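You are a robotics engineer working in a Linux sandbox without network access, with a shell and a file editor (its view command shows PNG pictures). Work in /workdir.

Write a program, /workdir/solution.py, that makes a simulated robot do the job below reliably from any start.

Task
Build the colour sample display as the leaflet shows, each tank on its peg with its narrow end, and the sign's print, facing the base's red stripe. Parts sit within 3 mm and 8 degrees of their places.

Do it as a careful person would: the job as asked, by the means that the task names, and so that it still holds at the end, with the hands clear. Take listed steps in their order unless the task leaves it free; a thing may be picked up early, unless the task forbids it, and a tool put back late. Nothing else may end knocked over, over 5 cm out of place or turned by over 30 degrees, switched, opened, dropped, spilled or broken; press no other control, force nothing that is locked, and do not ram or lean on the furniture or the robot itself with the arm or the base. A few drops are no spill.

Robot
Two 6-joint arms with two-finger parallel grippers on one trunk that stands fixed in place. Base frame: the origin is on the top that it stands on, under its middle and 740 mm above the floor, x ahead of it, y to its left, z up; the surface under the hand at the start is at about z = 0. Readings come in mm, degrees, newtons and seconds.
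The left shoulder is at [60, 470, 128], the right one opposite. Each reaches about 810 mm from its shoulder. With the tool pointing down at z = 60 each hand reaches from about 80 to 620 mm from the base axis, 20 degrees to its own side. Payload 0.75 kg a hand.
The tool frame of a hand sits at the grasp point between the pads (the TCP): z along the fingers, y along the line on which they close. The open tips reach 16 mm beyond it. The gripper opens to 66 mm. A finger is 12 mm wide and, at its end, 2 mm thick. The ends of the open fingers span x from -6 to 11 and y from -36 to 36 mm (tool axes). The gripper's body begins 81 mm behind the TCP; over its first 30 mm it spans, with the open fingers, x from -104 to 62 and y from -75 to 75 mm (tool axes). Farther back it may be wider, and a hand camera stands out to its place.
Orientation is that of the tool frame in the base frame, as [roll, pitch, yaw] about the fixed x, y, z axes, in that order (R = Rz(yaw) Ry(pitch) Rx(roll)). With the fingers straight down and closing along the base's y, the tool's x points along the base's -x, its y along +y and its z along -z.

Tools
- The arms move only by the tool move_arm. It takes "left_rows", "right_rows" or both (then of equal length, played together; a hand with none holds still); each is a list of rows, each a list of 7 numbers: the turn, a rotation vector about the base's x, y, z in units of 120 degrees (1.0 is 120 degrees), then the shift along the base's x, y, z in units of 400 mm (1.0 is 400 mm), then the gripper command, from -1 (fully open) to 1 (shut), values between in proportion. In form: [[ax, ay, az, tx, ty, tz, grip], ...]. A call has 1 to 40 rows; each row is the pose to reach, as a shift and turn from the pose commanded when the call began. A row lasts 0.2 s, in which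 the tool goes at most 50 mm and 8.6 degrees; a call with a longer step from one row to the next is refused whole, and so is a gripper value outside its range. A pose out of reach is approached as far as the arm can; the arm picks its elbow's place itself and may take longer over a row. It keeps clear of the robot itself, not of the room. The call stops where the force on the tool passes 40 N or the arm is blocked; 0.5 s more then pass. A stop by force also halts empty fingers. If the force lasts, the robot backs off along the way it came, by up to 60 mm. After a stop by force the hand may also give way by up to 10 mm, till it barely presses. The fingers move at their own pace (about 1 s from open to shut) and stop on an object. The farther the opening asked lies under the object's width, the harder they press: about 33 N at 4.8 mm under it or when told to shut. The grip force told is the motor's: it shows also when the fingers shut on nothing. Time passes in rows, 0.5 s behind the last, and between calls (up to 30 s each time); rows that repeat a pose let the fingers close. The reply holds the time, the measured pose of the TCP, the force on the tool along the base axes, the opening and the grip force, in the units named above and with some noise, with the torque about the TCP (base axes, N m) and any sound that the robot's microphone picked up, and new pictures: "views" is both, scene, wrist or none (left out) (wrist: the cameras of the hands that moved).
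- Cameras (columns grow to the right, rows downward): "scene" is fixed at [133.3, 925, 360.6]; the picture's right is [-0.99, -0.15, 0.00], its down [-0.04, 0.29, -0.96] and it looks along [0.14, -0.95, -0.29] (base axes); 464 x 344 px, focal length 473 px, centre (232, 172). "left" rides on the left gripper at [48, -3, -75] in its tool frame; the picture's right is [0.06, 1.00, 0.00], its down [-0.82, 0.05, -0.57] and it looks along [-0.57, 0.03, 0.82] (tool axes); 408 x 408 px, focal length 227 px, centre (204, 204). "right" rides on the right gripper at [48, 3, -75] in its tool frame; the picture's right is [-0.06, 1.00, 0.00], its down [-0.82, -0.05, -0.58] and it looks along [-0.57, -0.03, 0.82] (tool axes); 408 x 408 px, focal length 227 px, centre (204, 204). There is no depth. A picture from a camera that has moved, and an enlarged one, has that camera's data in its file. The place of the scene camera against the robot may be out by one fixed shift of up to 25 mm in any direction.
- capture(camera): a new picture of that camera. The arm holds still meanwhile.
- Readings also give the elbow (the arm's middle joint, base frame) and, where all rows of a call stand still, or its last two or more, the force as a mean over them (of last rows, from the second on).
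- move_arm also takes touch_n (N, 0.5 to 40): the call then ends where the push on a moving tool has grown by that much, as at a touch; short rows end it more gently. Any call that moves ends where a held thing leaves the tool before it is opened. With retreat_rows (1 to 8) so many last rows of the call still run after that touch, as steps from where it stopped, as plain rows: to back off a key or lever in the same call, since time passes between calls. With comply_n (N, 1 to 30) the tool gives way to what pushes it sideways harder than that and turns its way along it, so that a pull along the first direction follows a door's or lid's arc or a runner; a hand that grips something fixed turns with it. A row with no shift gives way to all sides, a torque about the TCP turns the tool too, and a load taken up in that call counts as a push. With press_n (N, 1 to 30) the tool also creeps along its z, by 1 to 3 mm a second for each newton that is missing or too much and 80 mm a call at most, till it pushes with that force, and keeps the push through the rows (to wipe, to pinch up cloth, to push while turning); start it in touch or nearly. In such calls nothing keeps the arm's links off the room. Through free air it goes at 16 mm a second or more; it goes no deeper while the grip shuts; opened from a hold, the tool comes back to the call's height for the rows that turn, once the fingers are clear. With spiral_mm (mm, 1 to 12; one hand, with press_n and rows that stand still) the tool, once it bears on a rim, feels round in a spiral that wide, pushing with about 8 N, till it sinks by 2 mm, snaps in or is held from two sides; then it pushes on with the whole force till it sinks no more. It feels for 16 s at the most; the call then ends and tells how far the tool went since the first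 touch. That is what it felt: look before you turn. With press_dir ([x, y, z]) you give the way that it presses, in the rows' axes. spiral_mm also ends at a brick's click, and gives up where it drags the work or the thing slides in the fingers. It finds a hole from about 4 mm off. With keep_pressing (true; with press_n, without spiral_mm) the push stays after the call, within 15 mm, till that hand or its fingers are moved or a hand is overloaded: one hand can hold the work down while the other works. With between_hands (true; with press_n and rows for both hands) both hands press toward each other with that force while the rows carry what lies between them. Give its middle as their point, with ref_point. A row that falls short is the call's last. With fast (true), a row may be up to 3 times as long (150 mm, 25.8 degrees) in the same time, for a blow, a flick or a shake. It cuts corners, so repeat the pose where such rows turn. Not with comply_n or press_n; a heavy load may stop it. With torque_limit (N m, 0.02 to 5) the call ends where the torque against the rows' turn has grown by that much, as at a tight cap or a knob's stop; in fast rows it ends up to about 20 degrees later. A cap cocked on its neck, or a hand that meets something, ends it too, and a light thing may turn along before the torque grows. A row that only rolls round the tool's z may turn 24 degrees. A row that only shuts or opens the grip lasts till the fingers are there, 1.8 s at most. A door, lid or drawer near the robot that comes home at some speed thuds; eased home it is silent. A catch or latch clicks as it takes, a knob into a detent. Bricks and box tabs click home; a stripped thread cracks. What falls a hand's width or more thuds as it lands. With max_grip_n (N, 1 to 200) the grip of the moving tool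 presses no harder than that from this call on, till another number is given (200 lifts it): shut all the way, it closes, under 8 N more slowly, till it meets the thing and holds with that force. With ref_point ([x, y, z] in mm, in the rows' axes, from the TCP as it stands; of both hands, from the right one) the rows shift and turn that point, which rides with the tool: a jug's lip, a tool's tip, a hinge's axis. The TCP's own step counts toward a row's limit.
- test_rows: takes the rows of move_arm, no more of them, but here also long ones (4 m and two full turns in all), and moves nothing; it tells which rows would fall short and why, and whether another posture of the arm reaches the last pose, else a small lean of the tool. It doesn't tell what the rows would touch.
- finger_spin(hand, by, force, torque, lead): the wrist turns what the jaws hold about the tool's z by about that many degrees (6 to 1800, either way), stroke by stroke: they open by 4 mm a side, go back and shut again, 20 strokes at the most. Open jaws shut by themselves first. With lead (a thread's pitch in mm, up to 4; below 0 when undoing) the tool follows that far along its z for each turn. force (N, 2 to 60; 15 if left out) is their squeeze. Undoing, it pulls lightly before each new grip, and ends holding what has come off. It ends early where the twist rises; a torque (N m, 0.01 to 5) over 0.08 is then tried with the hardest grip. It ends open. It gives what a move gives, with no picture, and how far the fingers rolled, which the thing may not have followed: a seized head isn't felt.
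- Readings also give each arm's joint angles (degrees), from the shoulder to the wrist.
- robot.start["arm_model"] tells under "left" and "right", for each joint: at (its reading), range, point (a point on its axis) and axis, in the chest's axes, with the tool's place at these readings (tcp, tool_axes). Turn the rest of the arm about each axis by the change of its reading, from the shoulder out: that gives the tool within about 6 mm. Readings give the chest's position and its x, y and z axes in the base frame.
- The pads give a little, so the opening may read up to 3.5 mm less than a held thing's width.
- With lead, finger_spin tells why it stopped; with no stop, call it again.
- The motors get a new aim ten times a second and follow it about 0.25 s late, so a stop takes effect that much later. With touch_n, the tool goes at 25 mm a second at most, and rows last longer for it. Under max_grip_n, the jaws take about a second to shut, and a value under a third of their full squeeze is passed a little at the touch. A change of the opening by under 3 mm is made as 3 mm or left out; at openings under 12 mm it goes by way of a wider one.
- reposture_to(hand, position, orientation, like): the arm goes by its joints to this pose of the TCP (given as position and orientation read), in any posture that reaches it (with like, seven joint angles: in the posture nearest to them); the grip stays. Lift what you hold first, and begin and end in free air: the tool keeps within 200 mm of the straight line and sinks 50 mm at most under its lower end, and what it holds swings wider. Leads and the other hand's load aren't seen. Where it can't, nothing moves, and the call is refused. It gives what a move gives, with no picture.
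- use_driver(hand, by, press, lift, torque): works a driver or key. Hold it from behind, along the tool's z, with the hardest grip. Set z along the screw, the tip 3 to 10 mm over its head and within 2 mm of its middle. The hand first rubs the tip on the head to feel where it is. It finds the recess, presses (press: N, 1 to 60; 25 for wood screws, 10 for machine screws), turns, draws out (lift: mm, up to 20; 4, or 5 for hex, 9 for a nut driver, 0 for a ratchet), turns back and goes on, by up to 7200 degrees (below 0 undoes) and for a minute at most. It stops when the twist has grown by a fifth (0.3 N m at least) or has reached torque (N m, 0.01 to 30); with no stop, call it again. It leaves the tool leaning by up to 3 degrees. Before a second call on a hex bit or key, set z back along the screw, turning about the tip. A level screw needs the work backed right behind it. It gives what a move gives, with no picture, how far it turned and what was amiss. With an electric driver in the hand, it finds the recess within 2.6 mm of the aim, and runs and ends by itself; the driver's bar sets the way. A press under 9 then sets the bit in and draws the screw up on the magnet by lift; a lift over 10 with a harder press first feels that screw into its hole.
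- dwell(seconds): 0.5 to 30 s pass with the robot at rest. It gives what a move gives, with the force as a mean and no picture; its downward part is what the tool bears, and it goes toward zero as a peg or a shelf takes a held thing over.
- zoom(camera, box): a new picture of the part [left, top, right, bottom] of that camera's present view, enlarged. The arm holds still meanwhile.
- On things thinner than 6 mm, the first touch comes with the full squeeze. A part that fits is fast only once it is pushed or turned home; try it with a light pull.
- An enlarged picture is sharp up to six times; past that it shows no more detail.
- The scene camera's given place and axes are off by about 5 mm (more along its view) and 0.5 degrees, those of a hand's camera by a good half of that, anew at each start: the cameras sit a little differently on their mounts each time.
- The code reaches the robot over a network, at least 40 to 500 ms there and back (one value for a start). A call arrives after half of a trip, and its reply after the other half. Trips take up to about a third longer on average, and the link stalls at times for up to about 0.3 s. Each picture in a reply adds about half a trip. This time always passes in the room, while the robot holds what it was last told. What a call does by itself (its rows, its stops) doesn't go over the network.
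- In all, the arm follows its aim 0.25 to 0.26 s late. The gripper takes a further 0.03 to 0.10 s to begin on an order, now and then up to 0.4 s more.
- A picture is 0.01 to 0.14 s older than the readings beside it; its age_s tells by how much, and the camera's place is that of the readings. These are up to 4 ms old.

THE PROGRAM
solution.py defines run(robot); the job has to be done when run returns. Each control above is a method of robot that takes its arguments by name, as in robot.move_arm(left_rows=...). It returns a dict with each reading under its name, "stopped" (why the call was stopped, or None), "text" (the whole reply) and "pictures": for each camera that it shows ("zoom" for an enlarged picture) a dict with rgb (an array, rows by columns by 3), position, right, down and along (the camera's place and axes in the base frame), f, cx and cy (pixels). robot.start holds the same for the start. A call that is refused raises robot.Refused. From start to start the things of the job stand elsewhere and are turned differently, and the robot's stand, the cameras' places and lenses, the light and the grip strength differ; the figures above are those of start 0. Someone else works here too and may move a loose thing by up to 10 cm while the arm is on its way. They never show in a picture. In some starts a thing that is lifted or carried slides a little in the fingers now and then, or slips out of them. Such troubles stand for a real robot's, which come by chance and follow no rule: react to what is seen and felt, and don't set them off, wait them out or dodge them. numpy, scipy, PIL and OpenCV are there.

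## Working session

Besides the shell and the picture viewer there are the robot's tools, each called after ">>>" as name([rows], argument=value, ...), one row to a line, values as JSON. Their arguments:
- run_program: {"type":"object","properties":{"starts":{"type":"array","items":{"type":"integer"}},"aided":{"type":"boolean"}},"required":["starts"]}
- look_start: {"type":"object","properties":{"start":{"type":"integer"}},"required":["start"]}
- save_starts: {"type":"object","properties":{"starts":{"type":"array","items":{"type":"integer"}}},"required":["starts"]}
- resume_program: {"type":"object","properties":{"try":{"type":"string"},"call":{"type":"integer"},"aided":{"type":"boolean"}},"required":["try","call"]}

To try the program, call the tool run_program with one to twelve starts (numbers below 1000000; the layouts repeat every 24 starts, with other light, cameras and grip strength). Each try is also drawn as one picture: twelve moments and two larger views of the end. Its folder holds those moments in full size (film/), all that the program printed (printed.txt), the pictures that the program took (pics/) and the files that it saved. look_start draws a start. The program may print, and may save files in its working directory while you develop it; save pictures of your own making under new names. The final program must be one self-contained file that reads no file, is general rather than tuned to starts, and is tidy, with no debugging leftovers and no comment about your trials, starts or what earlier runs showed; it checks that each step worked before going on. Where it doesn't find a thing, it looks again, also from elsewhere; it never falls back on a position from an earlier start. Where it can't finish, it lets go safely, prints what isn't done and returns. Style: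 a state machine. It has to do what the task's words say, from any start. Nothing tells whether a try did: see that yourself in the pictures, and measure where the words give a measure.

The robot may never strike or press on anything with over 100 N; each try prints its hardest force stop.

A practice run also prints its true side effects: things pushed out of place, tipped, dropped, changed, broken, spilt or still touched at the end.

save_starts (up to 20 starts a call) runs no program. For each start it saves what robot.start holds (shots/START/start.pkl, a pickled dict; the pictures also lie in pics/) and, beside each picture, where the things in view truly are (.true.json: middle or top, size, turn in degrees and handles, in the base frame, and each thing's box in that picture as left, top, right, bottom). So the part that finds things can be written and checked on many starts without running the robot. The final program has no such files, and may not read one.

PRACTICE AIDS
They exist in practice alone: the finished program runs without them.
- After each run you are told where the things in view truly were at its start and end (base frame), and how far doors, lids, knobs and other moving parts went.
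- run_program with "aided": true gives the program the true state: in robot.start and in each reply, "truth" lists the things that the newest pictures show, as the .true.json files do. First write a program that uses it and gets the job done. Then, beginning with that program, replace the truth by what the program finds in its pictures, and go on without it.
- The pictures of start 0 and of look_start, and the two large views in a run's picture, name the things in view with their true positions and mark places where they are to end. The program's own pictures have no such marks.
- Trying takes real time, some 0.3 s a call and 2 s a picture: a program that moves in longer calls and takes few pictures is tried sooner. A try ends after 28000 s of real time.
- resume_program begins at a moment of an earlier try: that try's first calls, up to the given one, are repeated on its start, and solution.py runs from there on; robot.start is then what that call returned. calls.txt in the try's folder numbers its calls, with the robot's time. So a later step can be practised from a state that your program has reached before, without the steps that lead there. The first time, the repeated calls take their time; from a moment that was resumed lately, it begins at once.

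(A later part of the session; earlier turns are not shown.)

```bash
cd /workdir; cat src/e_find.py src/f_cell.py src/g_calibrate.py
```

```text
# ----------------------------------------------------------------------------------------------
# Finding things by their colour. Hues are log(red/green) and log(blue/green), relative to the table's wood.
# ----------------------------------------------------------------------------------------------
HUES = {'wood': (0.02, -0.03), 'grey': (-0.15, 0.27), 'blue': (-0.40, 0.80), 'purple': (0.25, 0.85),
        'red': (0.85, 0.33), 'orange': (0.52, -0.38), 'yellow': (0.05, -0.85), 'green': (-0.78, -0.17),
        'teal': (-0.90, 0.32)}
SHADES = {'black': (-9, -0.35), 'white': (-0.3, 9), 'pale': (-0.6, 9)}


def tones(rgb):
    logs = np.log(cv2.GaussianBlur(rgb.astype(np.float32), (0, 0), 1) + 8)
    return np.dstack([logs[..., 0] - logs[..., 1], logs[..., 2] - logs[..., 1], logs.mean(2)])


def wood_tone(views):
    """How the table looks to the camera that took these views."""
    pixels = np.vstack([tones(view.rgb)[::3, ::3][view.blind[::3, ::3] == 0] for view in views])
    wood = np.median(pixels[abs(pixels[:, 0] - pixels[:, 1] - 0.55) < 0.33], axis=0)
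    for _ in range(3):
        wood = np.median(pixels[np.linalg.norm(pixels[:, :2] - wood[:2], axis=1) < 0.12], axis=0)
    return wood


def coloured(view, colour):
    """The view's pixels of that colour."""
    if view.hues is None:
        tone = tones(view.rgb) - view.arm.wood
        hues = np.array(list(HUES.values()), np.float32)
        view.hues = (tone[..., :2] @ hues.T - (hues ** 2).sum(1) / 2).argmax(2).astype(np.uint8)
        view.shade = tone[..., 2]
    if colour == 'printed':
        return ~coloured(view, 'wood')
    if colour in SHADES:
        return coloured(view, 'grey') & (view.shade > SHADES[colour][0]) & (view.shade < SHADES[colour][1])
    return view.hues == list(HUES).index(colour)


def lying(shape, *turns):
    """The poses in which the shape, so turned, rests on the table with its middle over the origin."""
    return [pose(-R @ shape.middle * (1, 1, 0) - (shape.corners @ R[2]).min() * Z, R) for R in turns]


def probes(shape, section, step):
    """Points on the shape and just round it, in the plane of its broadest section."""
    steps = np.arange(-70, 71) * step
    points = apply(section, grid(steps, steps, [0]))
    solid = (shape.distances(points) < 0).reshape(len(steps), -1).astype(np.uint8)
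    order = np.random.default_rng(0).permutation(len(points))
    inward, outward = (cv2.distanceTransform(mask, cv2.DIST_L2, 3).ravel()[order] for mask in (solid, 1 - solid))
    points = points[order]
    return (np.vstack([points[inward > 3.5][:15], points[(inward > 1.5) & (inward < 3.5)][:25]]),
            points[(outward > 2) & (outward < 4.5)][:40])


class Kind:
    """How a shape is found: its probes, the poses in which it may rest, and how far off a find may be."""

    def __init__(self, shape, inside_and_around, rests, turn, shift, two_ways=False, area=TABLE):
        self.shape, (self.inside, self.around), self.rests = shape, inside_and_around, np.array(rests)
        self.turn, self.shift, self.two_ways, self.area = turn, shift, two_ways, area

    def spread(self, T):
        level = pose(apply(T, self.shape.middle), rz(yaw_of(T)) if tilt_of(T) < 45 else np.eye(3))
        return play(T, self.turn, self.shift, level)

    def ways_round(self, T):
        """T, and T turned round if the colour's patch doesn't tell the two apart."""
        middle = pose(apply(T, self.inside.mean(0)))
        return [T, middle @ pose(R=rz(180)) @ inv(middle) @ T][:1 + self.two_ways]


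def hunt(views, kind, colour, things, rng):
    """Poses at which the kind covers pixels of the colour and no more, as (contrast, pose)."""
    rests, area, maps = kind.rests, kind.area, []
    for view in views:
        mine = coloured(view, colour)
        hidden = view.mask([solid for thing in things for solid in thing.solids()])
        alike = view.mask([solid for thing in things for solid in thing.solids(colour)])
        unknown = (view.blind | cv2.dilate(alike, np.ones((5, 5), np.uint8)) | hidden & ~mine) > 0
        mine = cv2.morphologyEx((mine & ~unknown).astype(np.uint8), cv2.MORPH_OPEN, np.ones((2, 2), np.uint8))
        pixels = np.argwhere(mine)[:, ::-1]
        spots, rays = view.on_plane(pixels, 20), unit(view.rays(pixels))
        rays = rays[((spots[:, :2] > area[0]) & (spots[:, :2] < area[1])).all(1) & (rays[:, 2] < -0.5)]
        if len(rays) > 12:
            layers = cv2.GaussianBlur(np.dstack([mine, ~unknown]).astype(np.float32), (0, 0), 1.2)
            layers[[0, -1]] = layers[:, [0, -1]] = 0
            maps.append((view, layers, np.c_[np.broadcast_to(view.eye, rays.shape), rays]))
    if not maps:
        return []
    seeds = np.vstack([seeds for _, _, seeds in maps])

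    def poses(guesses):
        return pose(guesses[:, :3] * (1, 1, 0), rz(guesses[:, 2])) @ rests[guesses[:, 3].astype(int)]

    def contrast(guesses):
        points = apply(poses(guesses), np.vstack([kind.inside, kind.around])).astype(np.float32)
        sums = 0
        for view, layers, _ in maps:
            local = (points - view.eye.astype(np.float32)) @ view.T[:3, :3].astype(np.float32)
            scale = np.float32(view.f) / np.maximum(local[..., 2], 1)
            u, v = (local[..., k] * scale + np.float32(view.centre[k]) for k in range(2))
            sums = sums + cv2.remap(layers, u, v, cv2.INTER_LINEAR)
        inside, around = (part.mean(1) for part in np.split(sums, [len(kind.inside)], 1))
        return inside[:, 0] / (inside[:, 1] + 0.25) - around[:, 0] / (around[:, 1] + 0.05)

    def leaders(guesses, count, apart):
        guesses = guesses[((guesses[:, :2] > area[0]) & (guesses[:, :2] < area[1])).all(1)]
        if not len(guesses):
            return guesses
        guesses, chosen = guesses[np.argsort(-contrast(guesses))], []
        while len(guesses) and len(chosen) < count:
            chosen.append(guesses[0])
            gap = guesses - guesses[0]
            turn = abs((gap[:, 2] + 180) % 360 - 180)
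            guesses = guesses[(np.hypot(gap[:, 0], gap[:, 1]) > apart) | (turn > 40) | (gap[:, 3] != 0)]
        return np.array(chosen)

    count, size = 4000, norm(kind.shape.box[0] - kind.shape.middle)
    guesses = np.c_[np.zeros((count, 2)), rng.uniform(-180, 180, count), rng.integers(len(rests), size=count)]
    points = np.einsum('nij,nj->ni', poses(guesses)[:, :3], np.c_[rng.choice(kind.inside, count), np.ones(count)])
    eyes, rays = np.split(rng.choice(seeds, count), 2, 1)
    guesses[:, :2] = (eyes + rays * (points - eyes)[:, 2:] / rays[:, 2:] - points)[:, :2]
    for step in np.geomspace(0.3, 0.02, 7):
        guesses = leaders(guesses, 12, 0.4 * size)
        jitter = rng.standard_normal((len(guesses), 50, 4)) * [step * size, step * size, step * 60, 0]
        guesses = np.vstack([guesses, (guesses[:, None] + jitter * rng.random((50, 1))).reshape(-1, 4)])
    guesses = leaders(guesses, 6, 0.4 * size)
    return list(zip(contrast(guesses), poses(guesses))) if len(guesses) else []


def on_leaflet(xs, ups):
    return apply(pose((0, 1, 2), rx(55)), grid(xs, ups, [0]))


def stock_kind(shape):
    """The parts in the rack are found together, by the sign's colour."""
    return Kind(shape, [apply(IN_RACK[2], points) for points in probes(SIGN, pose(R=rx(90)), 2.5)],
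                [pose(RACK_TOP * Z)], (0.5, 0.5, 2), (6, 6, 1), True)


STRIPE = rectangle(0, -78.6, 0.5, 129, 6)
KINDS = {kind.shape: kind for kind in (
    Kind(BASE, probes(BASE, pose(-5 * Z), 3), [pose(BASE_TOP * Z)], (0.2, 0.2, 3), (6, 6, 0.7), True),
    Kind(LEAFLET, (on_leaflet((-198, -180, -90, 0, 90, 180, 198), (12, 35, 80, 150)), np.vstack([
        on_leaflet((-226, 226), (0, 15, 30, 50, 75)), grid(range(-200, 201, 40), [-13], [0])])),
        [pose((0, -95, 0))], (0.5, 0.2, 4), (12, 9, 1.5), area=np.array([(400, -300), (800, 300)])),
    Kind(SHELF, probes(SHELF, pose(-3 * Z), 2.5),
         [pose(6 * Z), pose(22 * Z), pose(15 * Z, ry(5)), pose(20 * Z, rx(17))], (7, 3, 2), (5, 4, 4)),
    Kind(PANEL, probes(PANEL, pose(R=ry(90)), 2), lying(PANEL, ry(90), ry(-90)), 3, 4),
    Kind(SIGN, probes(SIGN, pose(R=rx(90)), 2), lying(SIGN, rx(90), rx(-90)), 3, 4),
    Kind(TANK, probes(TANK, pose(11 * Z), 1.6), [np.eye(4)], (0.5, 0.5, 10), (4, 4, 1.5), True))}


# ----------------------------------------------------------------------------------------------
# The work cell: what stands where, getting about in it, and looking at it
# ----------------------------------------------------------------------------------------------
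MARGIN, FLOOR_MARGIN = 16.0, 45.0
UNSEEN_TABLE = solid_shape(grid((-60, 800), (-700, 900), (0, 110)))
UNSEEN_LEAFLET = solid_shape(np.vstack([grid((460, 800), (-270, 320), [0]), grid((645, 800), (-270, 320), [270])]))
WALLS = solid_shape(grid((0, 200), (-200, 2000), (0, 900)), grid((-2000, 200), (-200, 0), (0, 900)))
CLUTTER = solid_shape(grid((150, 900), (0, 600), (0, 80)))
NEAREST_CORNER = np.array([735.0, -580, 0])


class Thing:
    """Something on the table. T is None while its place is unknown."""

    def __init__(self, name, shape, colour, T=None):
        self.name, self.shape, self.colour, self.T = name, shape, colour, T
        self.kind, self.holder, self.place, self.seated = KINDS.get(shape), None, None, False

    @property
    def body(self):
        return self.shape, self.T if self.holder is None else self.holder.tool @ inv(self.holder.grasp)

    def solids(self, colour=None):
        """Its solids; given a colour, only those that may show it."""
        shape, T = self.body
        if colour in (None, 'printed', *SHADES) and shape is not RACK or self.colour in ('printed', colour):
            return [apply(T, solid) for solid in shape.solids]
        return [apply(T, STRIPE)] * (shape is BASE and colour == 'red')


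class Cell:
    """Both arms and what is known of the things."""

    def __init__(self, robot):
        self.robot = robot
        self.arms = self.left, self.right = Arm(robot, 'left'), Arm(robot, 'right')
        self.left.other, self.right.other = self.right, self.left
        self.base, self.rack = Thing('base', BASE, 'black'), Thing('rack', RACK, 'wood')
        self.leaflet, self.sign = Thing('leaflet', LEAFLET, 'printed'), Thing('sign', SIGN, 'teal')
        self.panels = [Thing('side panel', PANEL, 'pale') for _ in range(2)]
        self.shelves = [Thing('shelf', SHELF, 'white') for _ in range(2)]
        self.tanks = [Thing(colour + ' tank', TANK, colour) for colour in UPPER_ROW + LOWER_ROW]
        self.parts = self.panels + self.shelves + self.tanks + [self.sign]
        places = ([(x, 9, 0) for x in SLOTS] + [(0, -36, 36), (0, 28, 74)]
                  + [(x, y, z) for y, z in ((28, 74), (-36, 36)) for x in PEGS] + [(0, 70, 76)])
        for part, place in zip(self.parts, places):
            part.place = pose(place)
        self.things = [self.base, self.rack, self.leaflet] + self.parts
        self.walls = Thing('walls', WALLS, 'printed', pose(NEAREST_CORNER))
        self.room = [Thing('fixtures', FIXTURES, 'printed', np.eye(4)), self.walls]
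        self.rng = np.random.default_rng(0)

    def bodies(self, *skip):
        return [thing.body for thing in self.things if thing.T is not None and thing not in skip]

    def known(self, *skip):
        """The room and the things that have been located."""
        things = self.room + [thing for thing in self.things if thing.T is not None and thing not in skip]
        if self.rack.T is not None:
            things.append(Thing('clutter', CLUTTER, 'printed', pose((self.rack.T[1, 3] + 92) * Y)))
        return things

    def obstacles(self, *skip):
        """All that is known, and whatever may be where nothing has been located yet."""
        unseen = [UNSEEN_TABLE] * (self.rack.T is None) + [UNSEEN_LEAFLET] * (self.leaflet.T is None)
        return [thing.body for thing in self.known(*skip)] + [(shape, np.eye(4)) for shape in unseen]

    def clearance(self, arm, qs, alone=False):
        """For each joint vector, the room round the arm and its load. MARGIN is enough to travel."""
        load = None if arm.part is None else apply(inv(arm.grasp), arm.part.shape.skin)
        spheres = arm.spheres(qs, arm.opening, load)
        room = np.minimum(gaps(spheres, self.obstacles(arm.part)), heights(spheres) * MARGIN / FLOOR_MARGIN)
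        room = np.minimum(room, arm.own_gaps(qs, arm.opening, load))
        return room if alone else np.minimum(room, gaps(spheres, arm.other.bodies(), 60.0) / 2)

    # Getting about
    def passable(self, arm, a, b, ends):
        """Whether the straight way between two joint vectors is clear. Next to the route's ends, less room will do."""
        qs = np.linspace(a, b, int((abs(b - a) * LEVERS).sum() / 18) + 2)
        corners = apply(arm.forward(qs), HAND_REACH)
        need = MARGIN
        for q, room in ends:
            away = np.linalg.norm(corners - apply(arm.forward(q), HAND_REACH), axis=2).max(1)
            need = np.minimum(need, room - 1.5 + 0.15 * away)
        return all((self.clearance(arm, qs[k::4]) >= need[k::4]).all() for k in (2, 0, 1, 3) if k < len(qs))

    def vias(self, arm, start, goal):
        """Joint vectors worth passing through: first those that lead up and away from the ends, then any."""
        def hoisted(q, angle):
            return q + angle * np.array([0, -1, 0, 0, 1, 0])

        yield goal
        for step in (1, 2, 3.5, 6):
            for q in (start, goal):
                tool = arm.tool_at(q)
                yield hoisted(q, 5 * step)
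                yield from (arm.joints_for(T) for T in (shifted(tool, 35 * step * Z), tool @ pose(-35 * step * Z)))
            yield hoisted((start + goal) / 2, 7 * step)
        for _ in range(150):
            shares = np.clip(self.rng.normal(self.rng.random(), 0.4, 6), 0, 1)
            yield hoisted(start + (goal - start) * shares + self.rng.normal(0, 12, 6), self.rng.uniform(0, 35))

    def route(self, arm, goal):
        """Joint vectors that lead to the goal through free air, or None. Ways are grown from both ends."""
        def extended(ways, q):
            nearest = sorted(ways, key=lambda way: effort(way[-1] - q))[:2]
            return next((way + [q] for way in nearest if self.passable(arm, way[-1], q, ends)), None)

        ends = list(zip((arm.q, goal), self.clearance(arm, np.array([arm.q, goal]))))
        trees = [[arm.q]], [[goal]]
        for q in self.vias(arm, arm.q, goal):
            out, back = (extended(ways, q if q is goal else np.clip(q, LOW + 2, HIGH - 2)) for ways in trees)
            if out and back:
                way, route = out + back[-2::-1], []
                while len(way) > 1:
                    k = next(k for k in range(len(way) - 1, 0, -1) if k == 1 or self.passable(arm, way[0], way[k], ends))
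                    way = way[k:]
                    route.append(way[0])
                return route
            for ways, way in zip(trees, (out, back)):
                if way and q is not goal:
                    ways.append(way)
        return None

    def travel(self, arm, goal):
        """Takes the arm to a joint vector, after parking the other arm if that is in the way. False if it can't."""
        if abs(goal - arm.q).max() < 1:
            return True
        crowded = gaps(arm.spheres(goal[None], MAX_OPENING), arm.other.bodies(), 60.0)[0] < 2 * MARGIN
        way = None if crowded and arm.other.part is None else self.route(arm, goal)
        if way is None and arm.other.part is None and abs(arm.other.q - PARKED).max() > 5:
            for q in self.route(arm.other, PARKED) or []:
                arm.other.follow(q[None])
            way = self.route(arm, goal)
        for q in way or []:
            arm.follow(q[None])
        return way is not None

    # Looking
    def look(self, arm, points=None):
        """A view from the arm's camera, enlarged round the points if any are given."""
        box = None if points is None else arm.box_round(points)
        if box is None:
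            picture = self.robot.capture(camera=arm.name)['pictures'][arm.name]
        else:
            picture = self.robot.zoom(camera=arm.name, box=box)['pictures']['zoom']
        arm.q = arm.inverse(camera_pose(picture) @ inv(arm.nominal_mount))
        return View(arm, picture)

    def viewpoints(self, arm, targets, distances, count):
        """Free joint vectors from which the camera has one of the target points before it, at such a distance."""
        size = 3000
        yaw, lean, roll = (self.rng.uniform(*limits, size) for limits in ((-180, 180), (-40, 65), (-35, 35)))
        R = upright(yaw, lean, roll)
        sight = R @ unit(np.array([-0.15, 0, 1]))
        eyes = self.rng.choice(targets, size) - sight * self.rng.uniform(*distances, (size, 1))
        tools = pose(eyes - R @ arm.mount[:3, 3], R)
        tools = tools[arm.room(tools) > 7][:3 * count]
        if not len(tools):
            return []
        qs = arm.joints_for(tools)
        qs = qs[np.argsort(effort(qs - arm.q) * self.rng.random(len(qs)))][:2 * count]
        return qs[self.clearance(arm, qs, alone=arm.other.part is None) >= MARGIN][:count]

    def go_to_best(self, arm, qs, worth):
        """Goes to the viewpoint whose camera is worth most, given the way there. False if none can be reached."""
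        values = np.array([worth(Camera(arm, q)) / (1 + effort(q - arm.q) / 25) for q in qs])
        return any(values[k] > 0 and self.travel(arm, qs[k]) for k in np.argsort(-values)[:4])

    def look_from_best(self, arm, qs, worth, points=None):
        return self.look(arm, points) if self.go_to_best(arm, qs, worth) else None


def effort(turns):
    """Roughly the seconds that such turns of the joints take."""
    return np.linalg.norm(turns * [1.2, 1.3, 1.1, 1, 1, 1], axis=-1) / 40


LEVERS = np.array([9.0, 10, 7, 4, 4, 2.5])
HAND_REACH = np.array([(-120, 0, 60), (120, 0, 60), (0, 78, -90), (0, -78, -90)])


# ----------------------------------------------------------------------------------------------
# Calibration: the base, seen from many postures, shows how the cameras and joints differ from their readings
# ----------------------------------------------------------------------------------------------
BASE_SPREAD = np.array([0.1, 0.1, 30, 100, 100, 0.5])
SIGHTING_NOISE = np.diag([0.07] * 3 + [0.35] * 3) ** 2


class Calibration:
    """Estimates the errors of both arms and the base's pose; z holds them in units of their spreads."""

    def __init__(self, arms, base):
        self.arms, self.first_guess = arms, base
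        self.z = np.zeros(2 * len(ERROR_SPREAD) + 6)
        self.covariance = np.eye(len(self.z))
        self.sightings = {arm: [] for arm in arms}

    def base(self, z=None):
        return nudge(self.first_guess, (self.z if z is None else z)[-6:] * BASE_SPREAD)

    def errors(self, arm, z):
        return z[:-6].reshape(2, -1)[self.arms.index(arm)] * ERROR_SPREAD

    def misses(self, z, arm, qs, seen):
        return difference(arm.camera_at(qs, self.errors(arm, z)) @ seen, self.base(z))

    def doubt(self, arm, qs):
        """For each joint vector, the covariance of where the base will appear."""
        seen = inv(arm.camera_at(qs)) @ self.base()
        J = np.stack([100 * self.misses(self.z + 0.01 * e, arm, qs, seen) for e in np.eye(len(self.z))], -1)
        return J @ self.covariance @ np.swapaxes(J, 1, 2) + SIGHTING_NOISE

    def add(self, view, fit):
        """Takes in one sighting of the base. A sighting that the others contradict is thrown out."""
        weight = np.linalg.cholesky(np.linalg.inv(fit.covariance + SIGHTING_NOISE)).T
        mine = self.sightings[view.arm]
        mine.append((view.q, inv(view.T) @ fit.T, weight))
        self.solve()
        faults = np.linalg.norm(self.faults(self.z, view.arm), axis=1)
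        if faults.max() > 12:
            del mine[faults.argmax()]
            self.solve()

    def faults(self, z, arm):
        qs, seen, weights = map(np.array, zip(*self.sightings[arm]))
        return np.einsum('nij,nj->ni', weights, self.misses(z, arm, qs, seen))

    def solve(self):
        def residuals(z):
            return np.concatenate([self.faults(z, arm).ravel() for arm in self.arms if self.sightings[arm]] + [z])

        solution = least_squares(residuals, self.z, loss='soft_l1', f_scale=2.5, ftol=1e-4, max_nfev=20)
        self.z, self.covariance = solution.x, np.linalg.inv(solution.jac.T @ solution.jac)
        for arm in self.arms:
            arm.errors = self.errors(arm, self.z)
            arm.slop = UNCALIBRATED_SLOP * max(1 - len(self.sightings[arm]) / 4, 0)
```

```bash
cd /workdir; cat src/h_scout.py src/i_plan.py
```

```text
# ----------------------------------------------------------------------------------------------
# Scouting: surveying the table, and finding and measuring the things on it
# ----------------------------------------------------------------------------------------------
SPOTS = grid(np.arange(0, 800, 30), np.arange(-690, 470, 30), [15])
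HALF_TURN = pose(R=rz(180))
PRINTED_BAND = grid(range(-90, 91, 3), [0], range(38, 62, 3))


class Scout:
    """Takes the pictures of the table. views holds those of the survey."""

    def __init__(self, cell):
        self.cell = cell
        self.views, self.plain = [], None

    def explore(self, arm, worth):
        """Looks over the spots that are worth most, and marks down those that were seen."""
        def seen(camera):
            ways = SPOTS - camera.eye
            ranges = np.linalg.norm(ways, axis=1)
            return camera.sees(SPOTS, 10) * np.clip(2.4 * -ways[:, 2] / ranges - 1.1, 0, 1) * (ranges < 650)

        cell = self.cell
        arm.set_opening(MAX_OPENING)
        worth *= cell.walls.shape.distances(apply(inv(cell.walls.T), SPOTS)) > -110 * (cell.rack.T is None)
        near = worth * (np.linalg.norm(SPOTS - arm.shoulder, axis=1) < 720) + 1e-9
        qs = cell.viewpoints(arm, cell.rng.choice(SPOTS, 200, p=near / near.sum()), (330, 520), 70)
        view = cell.look_from_best(arm, qs, lambda camera: seen(camera) @ worth)
        if view is not None:
            worth *= 1 - 0.8 * seen(view) * unhidden(SPOTS + 15 * Z, view.eye, cell.bodies())
        return view

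    def survey(self, arm, count):
        """Looks over the arm's own side of the table, and learns how its camera sees the wood."""
        worth = np.clip(1 - arm.side * SPOTS[:, 1] / 120, 0, 1)
        self.views += [view for view in (self.explore(arm, worth) for _ in range(count)) if view is not None]
        arm.wood = wood_tone([view for view in self.views if view.arm is arm] or [self.cell.look(arm)])

    # Calibrating
    def sight_base(self, view):
        """The base's fit in this one view, without any knowledge of its place; None if it doesn't show."""
        fits = []
        for contrast, T in hunt([view], KINDS[BASE], 'black', [], self.cell.rng)[:2]:
            for guess in (T, T @ HALF_TURN):
                stripe = apply(guess, grid(range(-110, 111, 20), range(-95, -60, 4), [0]))
                if contrast > 0.3 and share_of(view, 'red', stripe) > 0.12:
                    fits.append(locate([view], BASE, guess, play(guess, (2.5, 2.5, 4), 9)))
        best = max(fits, key=lambda fit: fit.score, default=None)
        return best if best is not None and best.quality > 0.65 and best.found > 80 else None

    def first_sighting(self):
        """A calibration begun from the survey's best sight of the base; None if there is none."""
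        sightings = [(view, self.sight_base(view)) for view in self.views]
        sightings = [(view, fit) for view, fit in sightings if fit is not None]
        if not sightings:
            return None
        view, fit = max(sightings, key=lambda sighting: sighting[1].score)
        calibration = Calibration(self.cell.arms, pose(fit.T[:3, 3] * (1, 1, 0) + BASE_TOP * Z, rz(yaw_of(fit.T))))
        for view, fit in sightings:
            calibration.add(view, fit)
        return calibration

    def calibrate(self, arm, calibration, count):
        """Adds so many sightings from the postures that tell most. False if the base won't show as expected."""
        def worth(camera):
            covariance = expected_covariance(camera, BASE, base, []) + SIGHTING_NOISE
            whole = camera.sees(apply(base, KINDS[BASE].inside)).mean()
            return whole * np.linalg.slogdet(np.eye(6) + np.linalg.solve(covariance, doubts[bytes(camera.q)]))[1]

        wanted = len(calibration.sightings[arm]) + count
        for _ in range(2 * count):
            base = calibration.base()
            qs = self.cell.viewpoints(arm, base[None, :3, 3], (235, 380), 60)
            doubts = dict(zip(map(bytes, qs), calibration.doubt(arm, qs)))
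            view = self.cell.look_from_best(arm, qs, worth)
            if view is not None:
                fit = locate([view], BASE, base, 1.3 * np.linalg.cholesky(calibration.doubt(arm, view.q[None])[0]).T)
                fit = fit if fit.quality > 0.65 else self.sight_base(view)
                if fit is not None:
                    calibration.add(view, fit)
            if len(calibration.sightings[arm]) >= wanted:
                return True
        return False

    # What the survey shows
    def measure_walls(self):
        """Puts the walls where the table's wood ends."""
        def end(ends, lines):
            for reach, points in zip(ends, lines):
                wood = np.concatenate([colour_at(view, 'wood', points) for view in self.views])
                if wood.sum() < 0.5 * len(wood) + 2:
                    break
            return reach

        xs, ys = np.arange(740, 801, 10), np.arange(-585, -700, -10)
        self.cell.walls.T = pose((end(xs, [grid([x], range(-560, -380, 15), [0]) for x in xs]) - 5,
                                  end(ys, [grid(range(200, 700, 30), [y], [0]) for y in ys]) + 5, 0))

    def bare(self, points):
        """Which of these points are over plain wood."""
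        size = np.ptp(TABLE, axis=0) // 5
        if self.plain is None:
            squares = grid(*(np.arange(low, high, 5) + 2.5 for low, high in TABLE.T), [0])
            votes = np.zeros(len(squares))
            for view in self.views:
                seen = np.flatnonzero(view.sees(squares) & (unit(view.eye - squares)[:, 2] > 0.65))
                seen = seen[unhidden(squares[seen] + Z, view.eye, self.cell.bodies())]
                u, v = view.project(squares[seen]).round().astype(int).T
                smooth = view.edge_distances()[1][:, v, u].min(0) > 8
                votes[seen] += np.where(coloured(view, 'wood')[v, u] & smooth, 1, -2)
            self.plain = cv2.erode((votes > 0).reshape(size).astype(np.uint8), np.ones((3, 3), np.uint8))
        i, j = np.moveaxis(np.clip((points[..., :2] - TABLE[0]) // 5, 0, size - 1).astype(int), -1, 0)
        return self.plain[i, j] > 0

    # Finding things
    def identify(self, thing, views, decoys=()):
        """The likeliest pose at which the views show the thing's colour in its shape, or None."""
        cell, kind, fits = self.cell, thing.kind, []
        bodies = cell.bodies(thing)
        finds = hunt(views, kind, thing.colour, cell.known(thing) + list(decoys), cell.rng)
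        for contrast, T in finds[:4]:
            if contrast > max(0.15, 0.6 * finds[0][0]) and not any(fit.quality > 0.68 for _, fit in fits):
                clearest = sorted(views, key=lambda view: -clarity(view, kind, T, bodies))[:3]
                fits += [(contrast, locate(clearest, kind.shape, guess, kind.spread(guess), bodies, 0.68))
                         for guess in kind.ways_round(T)]
        fits = [(contrast + fit.quality, fit.T) for contrast, fit in fits if fit.quality > 0.45]
        return max(fits, key=lambda fit: fit[0], default=(0, None))[1]

    def recognise(self, thing, view, guesses, spread):
        """Whether the view shows the thing at about one of the guesses. If so, its pose is brought up to date."""
        kind, bodies = thing.kind, self.cell.bodies(thing)
        best = max((locate([view], kind.shape, T, spread(T), bodies, 0.75) for T in guesses), key=lambda fit: fit.quality)
        if best.quality < 0.55 or best.found < 20 or not shows_colour(view, thing, best.T, bodies):
            return False
        thing.T = best.T
        return True

    def inspect(self, thing):
        """A close look at where the thing should be. Returns whether it is there, and the arm that looked."""
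        def worth(camera):
            share = (camera.sees(inside) & unhidden(inside, camera.eye, bodies)).mean()
            return share ** 2 / (0.7 + pose_error(camera, thing.shape, T, bodies, apply(T, thing.shape.box)))

        cell, T = self.cell, thing.T
        middle, size = apply(T, thing.shape.middle), norm(thing.shape.box[0] - thing.shape.middle)
        inside, bodies = apply(T, thing.kind.inside), cell.bodies(thing)
        for arm in sorted(cell.arms, key=lambda arm: norm(arm.shoulder - middle)):
            if arm.part is None:
                arm.set_opening(MAX_OPENING)
                qs = cell.viewpoints(arm, middle[None], (150 + 0.5 * size, 350 + 0.5 * size), 40)
                view = cell.look_from_best(arm, qs, worth, round_about(thing, 25))
                if view is not None:
                    there = self.recognise(thing, view, thing.kind.ways_round(T), thing.kind.spread)
                    if there and thing.shape is SIGN:
                        thing.T = print_side_right(view, thing.T)
                    return there, arm
        return False, None

    def find(self, thing):
        """Makes sure where the thing is: looks where it was, else round there, else all over the table."""
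        cell, decoys = self.cell, []
        worth = np.ones(len(SPOTS))
        if thing.T is not None:
            worth += 10 * np.exp(-(np.linalg.norm(SPOTS - thing.T[:3, 3], axis=1) / 170) ** 2)
        for turn in range(20):
            view = None
            if thing.T is not None:
                there, arm = self.inspect(thing)
                if there:
                    return True
                decoys = decoys[-2:] + [Thing('decoy', thing.shape, 'printed', thing.T)] * (turn > 0)
                thing.T, view = None, arm and cell.look(arm)
            if view is None:
                spot = cell.rng.choice(SPOTS, p=worth ** 2 / (worth ** 2).sum())
                view = self.explore(min(cell.arms, key=lambda arm: norm(arm.shoulder - spot)), worth)
            if view is not None:
                thing.T = self.identify(thing, [view], decoys)
        thing.T = None
        return False

    def find_rack(self, racked):
        """Finds the rack by the parts that stand in it, given as (part, its pose in the rack)."""
        cell = self.cell
        stock = Thing('stock', Group([(part.shape, P) for part, P in racked]), 'teal', cell.rack.T)
        stock.kind = stock_kind(stock.shape)
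        for thing in [cell.rack] + [part for part, _ in racked]:
            thing.T = None
        if stock.T is None:
            stock.T = self.identify(stock, self.views)
        cell.rack.T = stock.T
        if self.find(stock):
            for part, P in racked:
                part.T = stock.T @ P
        cell.rack.T = stock.T
        return stock.T is not None


def round_about(thing, margin):
    shape, T = thing.body
    return apply(T, shape.box + margin * np.sign(shape.box - shape.middle))


def clarity(camera, kind, T, bodies):
    """How much of the shape the camera has in view, and how near and how squarely."""
    points = apply(T, kind.inside)
    way = camera.eye - points.mean(0)
    share = (camera.sees(points) & unhidden(points, camera.eye, bodies)).mean()
    return share ** 2 * way[2] / norm(way) ** 2


def colour_at(view, colour, points):
    """For those of the points that are in view, whether they have this colour."""
    u, v = view.project(points[view.sees(points)]).round().astype(int).T
    return coloured(view, colour)[v, u]


def share_of(view, colour, points):
    marks = colour_at(view, colour, points)
    return marks.sum() / (len(marks) + 1)


def shows_colour(view, thing, T, bodies):
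    """Whether the thing's colour is there. The flat parts are not asked: their shade goes with the angle."""
    points = apply(T, thing.kind.inside)
    return thing.shape is not TANK or share_of(view, thing.colour, points[unhidden(points, view.eye, bodies)]) > 0.35


def print_side_right(view, T):
    """The sign's pose T, turned round if the face in view belies where its print is."""
    way = unit(view.eye - T[:3, 3]) @ -T[:3, 1]
    band = colour_at(view, 'teal', apply(T, PRINTED_BAND))
    if abs(way) > 0.3 and len(band) > 150 and (band.mean() > 0.97 if way > 0 else band.mean() < 0.8):
        return T @ HALF_TURN
    return T


def expected_covariance(camera, shape, T, others):
    """How well a picture from this camera would give the shape's pose."""
    points, normals = outline(camera, shape, T, others, 6)
    J = np.einsum('ni,nij->nj', normals, camera.jacobian(apply(T, points), T[:3, 3]))
    return np.linalg.inv(J.T @ J + 0.01 * np.eye(6))


def pose_error(camera, shape, T, others, points):
    """By about how many mm a picture from this camera would misplace these points of the shape."""
    J = np.concatenate([np.cross(points[:, None] - T[:3, 3], np.eye(3)) * RAD, np.tile(np.eye(3), (len(points), 1, 1))], 2)
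    return np.sqrt(np.einsum('nij,jk,nik', J, expected_covariance(camera, shape, T, others), J) / len(points))


# ----------------------------------------------------------------------------------------------
# Planning: which hand holds a part how, and whether it has to change hands on the way to its place
# ----------------------------------------------------------------------------------------------
HOVER = 60.0
HANDOVER_COST, RELAY_COST = 7.0, 9.0


class Holds:
    """Ways to hold a shape where it has this width: the tool's poses in its frame, the least awkward first."""

    def __init__(self, width, poses, costs):
        order = np.argsort(costs)[:np.isfinite(costs).sum()]
        self.width, self.poses, self.costs = width, np.array(poses)[order], np.array(costs)[order]

    def rated(self, extra):
        return Holds(self.width, self.poses, self.costs + extra)


def opening_for(width):
    return min(width + 15, MAX_OPENING)


def off_the_table(tools, width):
    """The tool poses, raised a little where the finger tips would be under the table's top."""
    tips = apply(tools, np.vstack(fingers_at(opening_for(width), FINGER[:4])))
    return shifted(tools, np.multiply.outer(np.clip(-0.7 - tips[..., 2].min(-1), 0, 3.5), Z))


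def clear_of(part, tools, width):
    """At which of the tool poses, given in the part's frame, the open hand is off the part."""
    return gaps(placed(tools, hand_spheres(opening_for(width))), [(part.shape, np.eye(4))]) > 11


def upward(T):
    """The way in which a part at T is lifted."""
    return unit(T[:3, :3] @ np.round(T[2, :3] / abs(T[2, :3]).max() * 0.51))


def pinches(shape, width, axes, points, leans, cost=0):
    """Holds at these points from above any of the axes, closing along their y and leaning about it."""
    poses, costs = [], []
    for frame, point, yaw, lean in itertools.product(axes, np.array(points, float), (0, 180), leans):
        R = upright(yaw, lean)
        dip = ((FINGER[:4] - PAD) @ R[2]).min() + TIP - PAD[2]
        poses.append(pose(point - frame @ (R @ PAD + dip * Z), frame @ R))
        costs.append(cost + ((lean + 8) / 35) ** 2 + ((point - shape.middle) @ frame[:, 0] / 45) ** 2)
    free = gaps(placed(np.array(poses), HAND_SPHERES), [(shape, np.eye(4))]) > 5
    return Holds(width, poses, np.where(free, costs, np.inf))


class Fitting:
    """How a shape is put in: its holds (the first for that), how deep it goes, and the points that have to meet."""

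    def __init__(self, holds, depth, keys, aside=0.0):
        self.holds, self.depth, self.keys, self.aside = holds, depth, np.array(keys, float), aside

    def approach(self, height):
        """The shift from the place at this height on the way in, in the base's axes."""
        return pose((0, -self.aside * np.clip((height - self.depth - 4) / 12, 0, 1), height))


FITTINGS = {
    PANEL: Fitting([pinches(PANEL, 6, [rz(90)], [(0, 2, 51), (0, 32, 51), (0, 60, 56), (0, -28, 15), (0, -58, 15)],
                            (-75, -60, -45, -30, -15, 0, 15, 30, 45, 60, 75)),
                    pinches(PANEL, 30, [ry(s) @ rz(s) for s in (-90, 90)], [(0, -64, 15)], (-20, 0, 20))],
                   13, [(0, -41, -13), (0, 39, -13)]),
    SHELF: Fitting([pinches(SHELF, 56, [np.eye(3)], grid((-75, -50, -25, 0, 25, 50, 75), [0], [-4.5]),
                            (-45, -30, -15, 0, 15, 30, 45))], 8, [(-114, 0, -6), (114, 0, -6)], 7),
    SIGN: Fitting([pinches(SIGN, 3, [np.eye(3)], grid((-100, -70, -35, 0, 35, 70, 100), [0], [50]),
                           (-60, -45, -30, -15, 0, 15, 30, 45, 60))], 28, [(-114, 0, 0), (114, 0, 0)]),
    TANK: Fitting([pinches(TANK, 29.5, [rz(90)], [(0, 8, 7)], range(-50, 51, 10)),
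                   pinches(TANK, 52, [np.eye(3)], [(0, 0, 7)], range(-50, 51, 10), 4)], 8.4, [(0, -8, 0), (0, 8, 0)])}

Hold = collections.namedtuple('Hold', 'arm grasp width')
Plan = collections.namedtuple('Plan', 'cost hold goal taker relay', defaults=(None, False))


class Planner:
    """A plan's goal is where the part goes with its hold: its place, a meeting with the taker, or a relay spot."""

    def __init__(self, cell, scout):
        self.cell, self.scout = cell, scout
        self.failed = []

    def usable(self, arm, part, T, holds):
        """The holds with which the arm can take or leave the part at T, with the cost of doing so added."""
        tools, up = off_the_table(T @ holds.poses, holds.width), upward(T)
        outward = 5 * unit((T[:3, 3] - arm.shoulder) * (1, 1, 0))
        room = np.min([arm.room(shifted(tools, outward + height * up)) for height in (0, HOVER)], 0)
        costs = np.full(len(tools), np.inf)
        clear = clear_of(part, inv(T) @ shifted(tools, HOVER * up), holds.width)
        near = np.flatnonzero((room > 0.3) & (tools[:, 2, 2] < -0.4) & clear)
        if len(near):
            stages = np.concatenate([shifted(tools[near], height * up) for height in (6, 22, 40, HOVER)])
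            qs, opening = arm.joints_for(stages), opening_for(holds.width)
            spheres = arm.spheres(qs, opening)
            gap = np.min([gaps(spheres, self.cell.obstacles(part)), 3 * heights(spheres),
                          arm.own_gaps(qs, opening)], 0).reshape(4, -1).min(0)
            costs[near] = np.where(gap > 0.5, 12 / room[near] + 14 / np.maximum(gap, 0.5), np.inf)
        for other, hold in self.failed:
            if other is part and hold.arm is arm and len(tools):
                costs += 3 * (abs(difference(holds.poses, hold.grasp)).max(1) < 12)
        return holds.rated(costs)

    def plan(self, part):
        """The cheapest plan that gets the part to its place, or None."""
        cell, families = self.cell, FITTINGS[part.shape].holds
        places = [cell.base.T @ part.place @ turn for turn in (np.eye(4), HALF_TURN)[:1 + (part.shape is SHELF)]]
        if part.holder is None:
            sources = [(arm, self.usable(arm, part, part.T, holds)) for arm in cell.arms for holds in families]
        else:
            sources = [(part.holder, Holds(part.holder.width, [part.holder.grasp], [0]))]
        sources = [(arm, holds) for arm, holds in sources if len(holds.poses)]
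        plans = []
        for (arm, holds), place in itertools.product(sources, places):
            both = self.usable(arm, part, place, holds)
            if len(both.poses) and holds.width == families[0].width:
                plans.append(Plan(both.costs[0], Hold(arm, both.poses[0], both.width), place))
        ends = [(arm, self.usable(arm, part, place, families[0])) for arm in cell.arms for place in places]
        for ways, extra, fit in ((self.handovers, HANDOVER_COST, part.shape is not TANK),
                                 (self.relays, RELAY_COST, part.shape in (TANK, SHELF))):
            for source, end in itertools.product(sources, ends):
                least = source[1].costs[0] + end[1].costs.min(initial=np.inf) + extra
                if fit and least < min((plan.cost for plan in plans), default=np.inf) - 1:
                    plans += ways(part, *source, *end)
        return min(plans, key=lambda plan: plan.cost, default=None)

    def handovers(self, part, giver, gives, taker, takes):
        if giver is taker:
            return []
        gives, takes = (holds.rated(np.where(clear_of(part, holds.poses @ pose(-HOVER * Z), holds.width), 0, np.inf))
                        for holds in (gives, takes))
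        if not len(gives.poses) or not len(takes.poses):
            return []
        ways = np.concatenate([takes.poses @ pose(-back * Z) for back in (0, HOVER / 2)])
        spheres = placed(ways, hand_spheres(opening_for(takes.width)))
        room = np.array([gaps(spheres, hand_bodies(grasp, opening_for(gives.width))).reshape(2, -1).min(0)
                         for grasp in gives.poses[:40]])
        costs = np.where(room > 9, gives.costs[:40, None] + takes.costs + 30 / np.maximum(room, 9), np.inf)
        for i, j in zip(*np.unravel_index(np.argsort(costs, axis=None)[:12], costs.shape)):
            give, take = Hold(giver, gives.poses[i], gives.width), Hold(taker, takes.poses[j], takes.width)
            meeting = self.meeting(part, give, take) if np.isfinite(costs[i, j]) else None
            if meeting is not None:
                return [Plan(costs[i, j] + HANDOVER_COST - 1, give, meeting, take)]
        return []

    def meeting(self, part, give, take):
        """A pose of the part in free air at which both arms have it by their holds, or None."""
        cell, size = self.cell, 8000
        R = Rotation.from_quat(cell.rng.standard_normal((size, 4))).as_matrix()
        poses = pose(cell.rng.uniform((180, -220, 130), (480, 220, 360), (size, 3)) - R @ part.shape.middle, R)
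        stages = ((give, 0), (take, 0), (give, HOVER), (take, HOVER))
        for hold, back in stages:
            poses = poses[hold.arm.room(poses @ hold.grasp @ pose(-back * Z)) > 10]
        poses = poses[np.argsort(sum((poses @ hold.grasp)[:, 2, 2] for hold in (give, take)) + poses[:, 2, 3] / 500)]
        obstacles = cell.obstacles(part)
        for T in poses[:40]:
            qs = [hold.arm.joints_for(T @ hold.grasp @ pose(-back * Z)) for hold, back in stages]
            spheres = [hold.arm.spheres(q[None], opening_for(hold.width), apply(inv(hold.grasp), part.shape.skin))
                       for (hold, _), q in zip(stages, qs)]
            if (all(gaps(some, obstacles)[0] > MARGIN and heights(some)[0] > FLOOR_MARGIN for some in spheres[:2])
                    and all(gaps(hold.arm.spheres(q[None], MAX_OPENING), obstacles)[0] > MARGIN
                            for (hold, _), q in zip(stages[2:], qs[2:]))
                    and all(gaps(spheres[k], stages[1 - k][0].arm.bodies(qs[1 - k])[3:])[0] > MARGIN for k in (0, 1))):
                return T
        return None

    def spots(self, part, arms):
        """Poses at which the part can lie on the bare table, the handiest for these arms first."""
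        cell, size, kind = self.cell, 1500, KINDS[part.shape]
        places = cell.rng.uniform((60, -500, 0), (640, 400, 0), (size, 3))
        reach = np.max([np.linalg.norm(places - arm.shoulder, axis=1) for arm in arms], 0)
        poses = pose(places, rz(cell.rng.uniform(-180, 180, size))) @ kind.rests[0]
        poses = poses[np.argsort(np.maximum(reach, 520) + cell.rng.uniform(0, 40, size))]
        poses = poses[self.scout.bare(apply(poses, np.vstack([kind.inside, kind.around]))).all(1)][:200]
        return poses[gaps(placed(poses, np.pad(part.shape.skin, ((0, 0), (0, 1)))), cell.obstacles(part)) > 18]

    def relays(self, part, first, puts, second, takes):
        plans = []
        for T in self.spots(part, (first, second))[:50]:
            put = self.usable(first, part, T, puts)
            take = self.usable(second, part, T, takes) if len(put.poses) else put
            if len(take.poses):
                cost = put.costs[0] + take.costs[0] + RELAY_COST - 4
                plans.append(Plan(cost, Hold(first, put.poses[0], put.width), T, None, True))
                if len(plans) == 12:
                    break
        return plans
```

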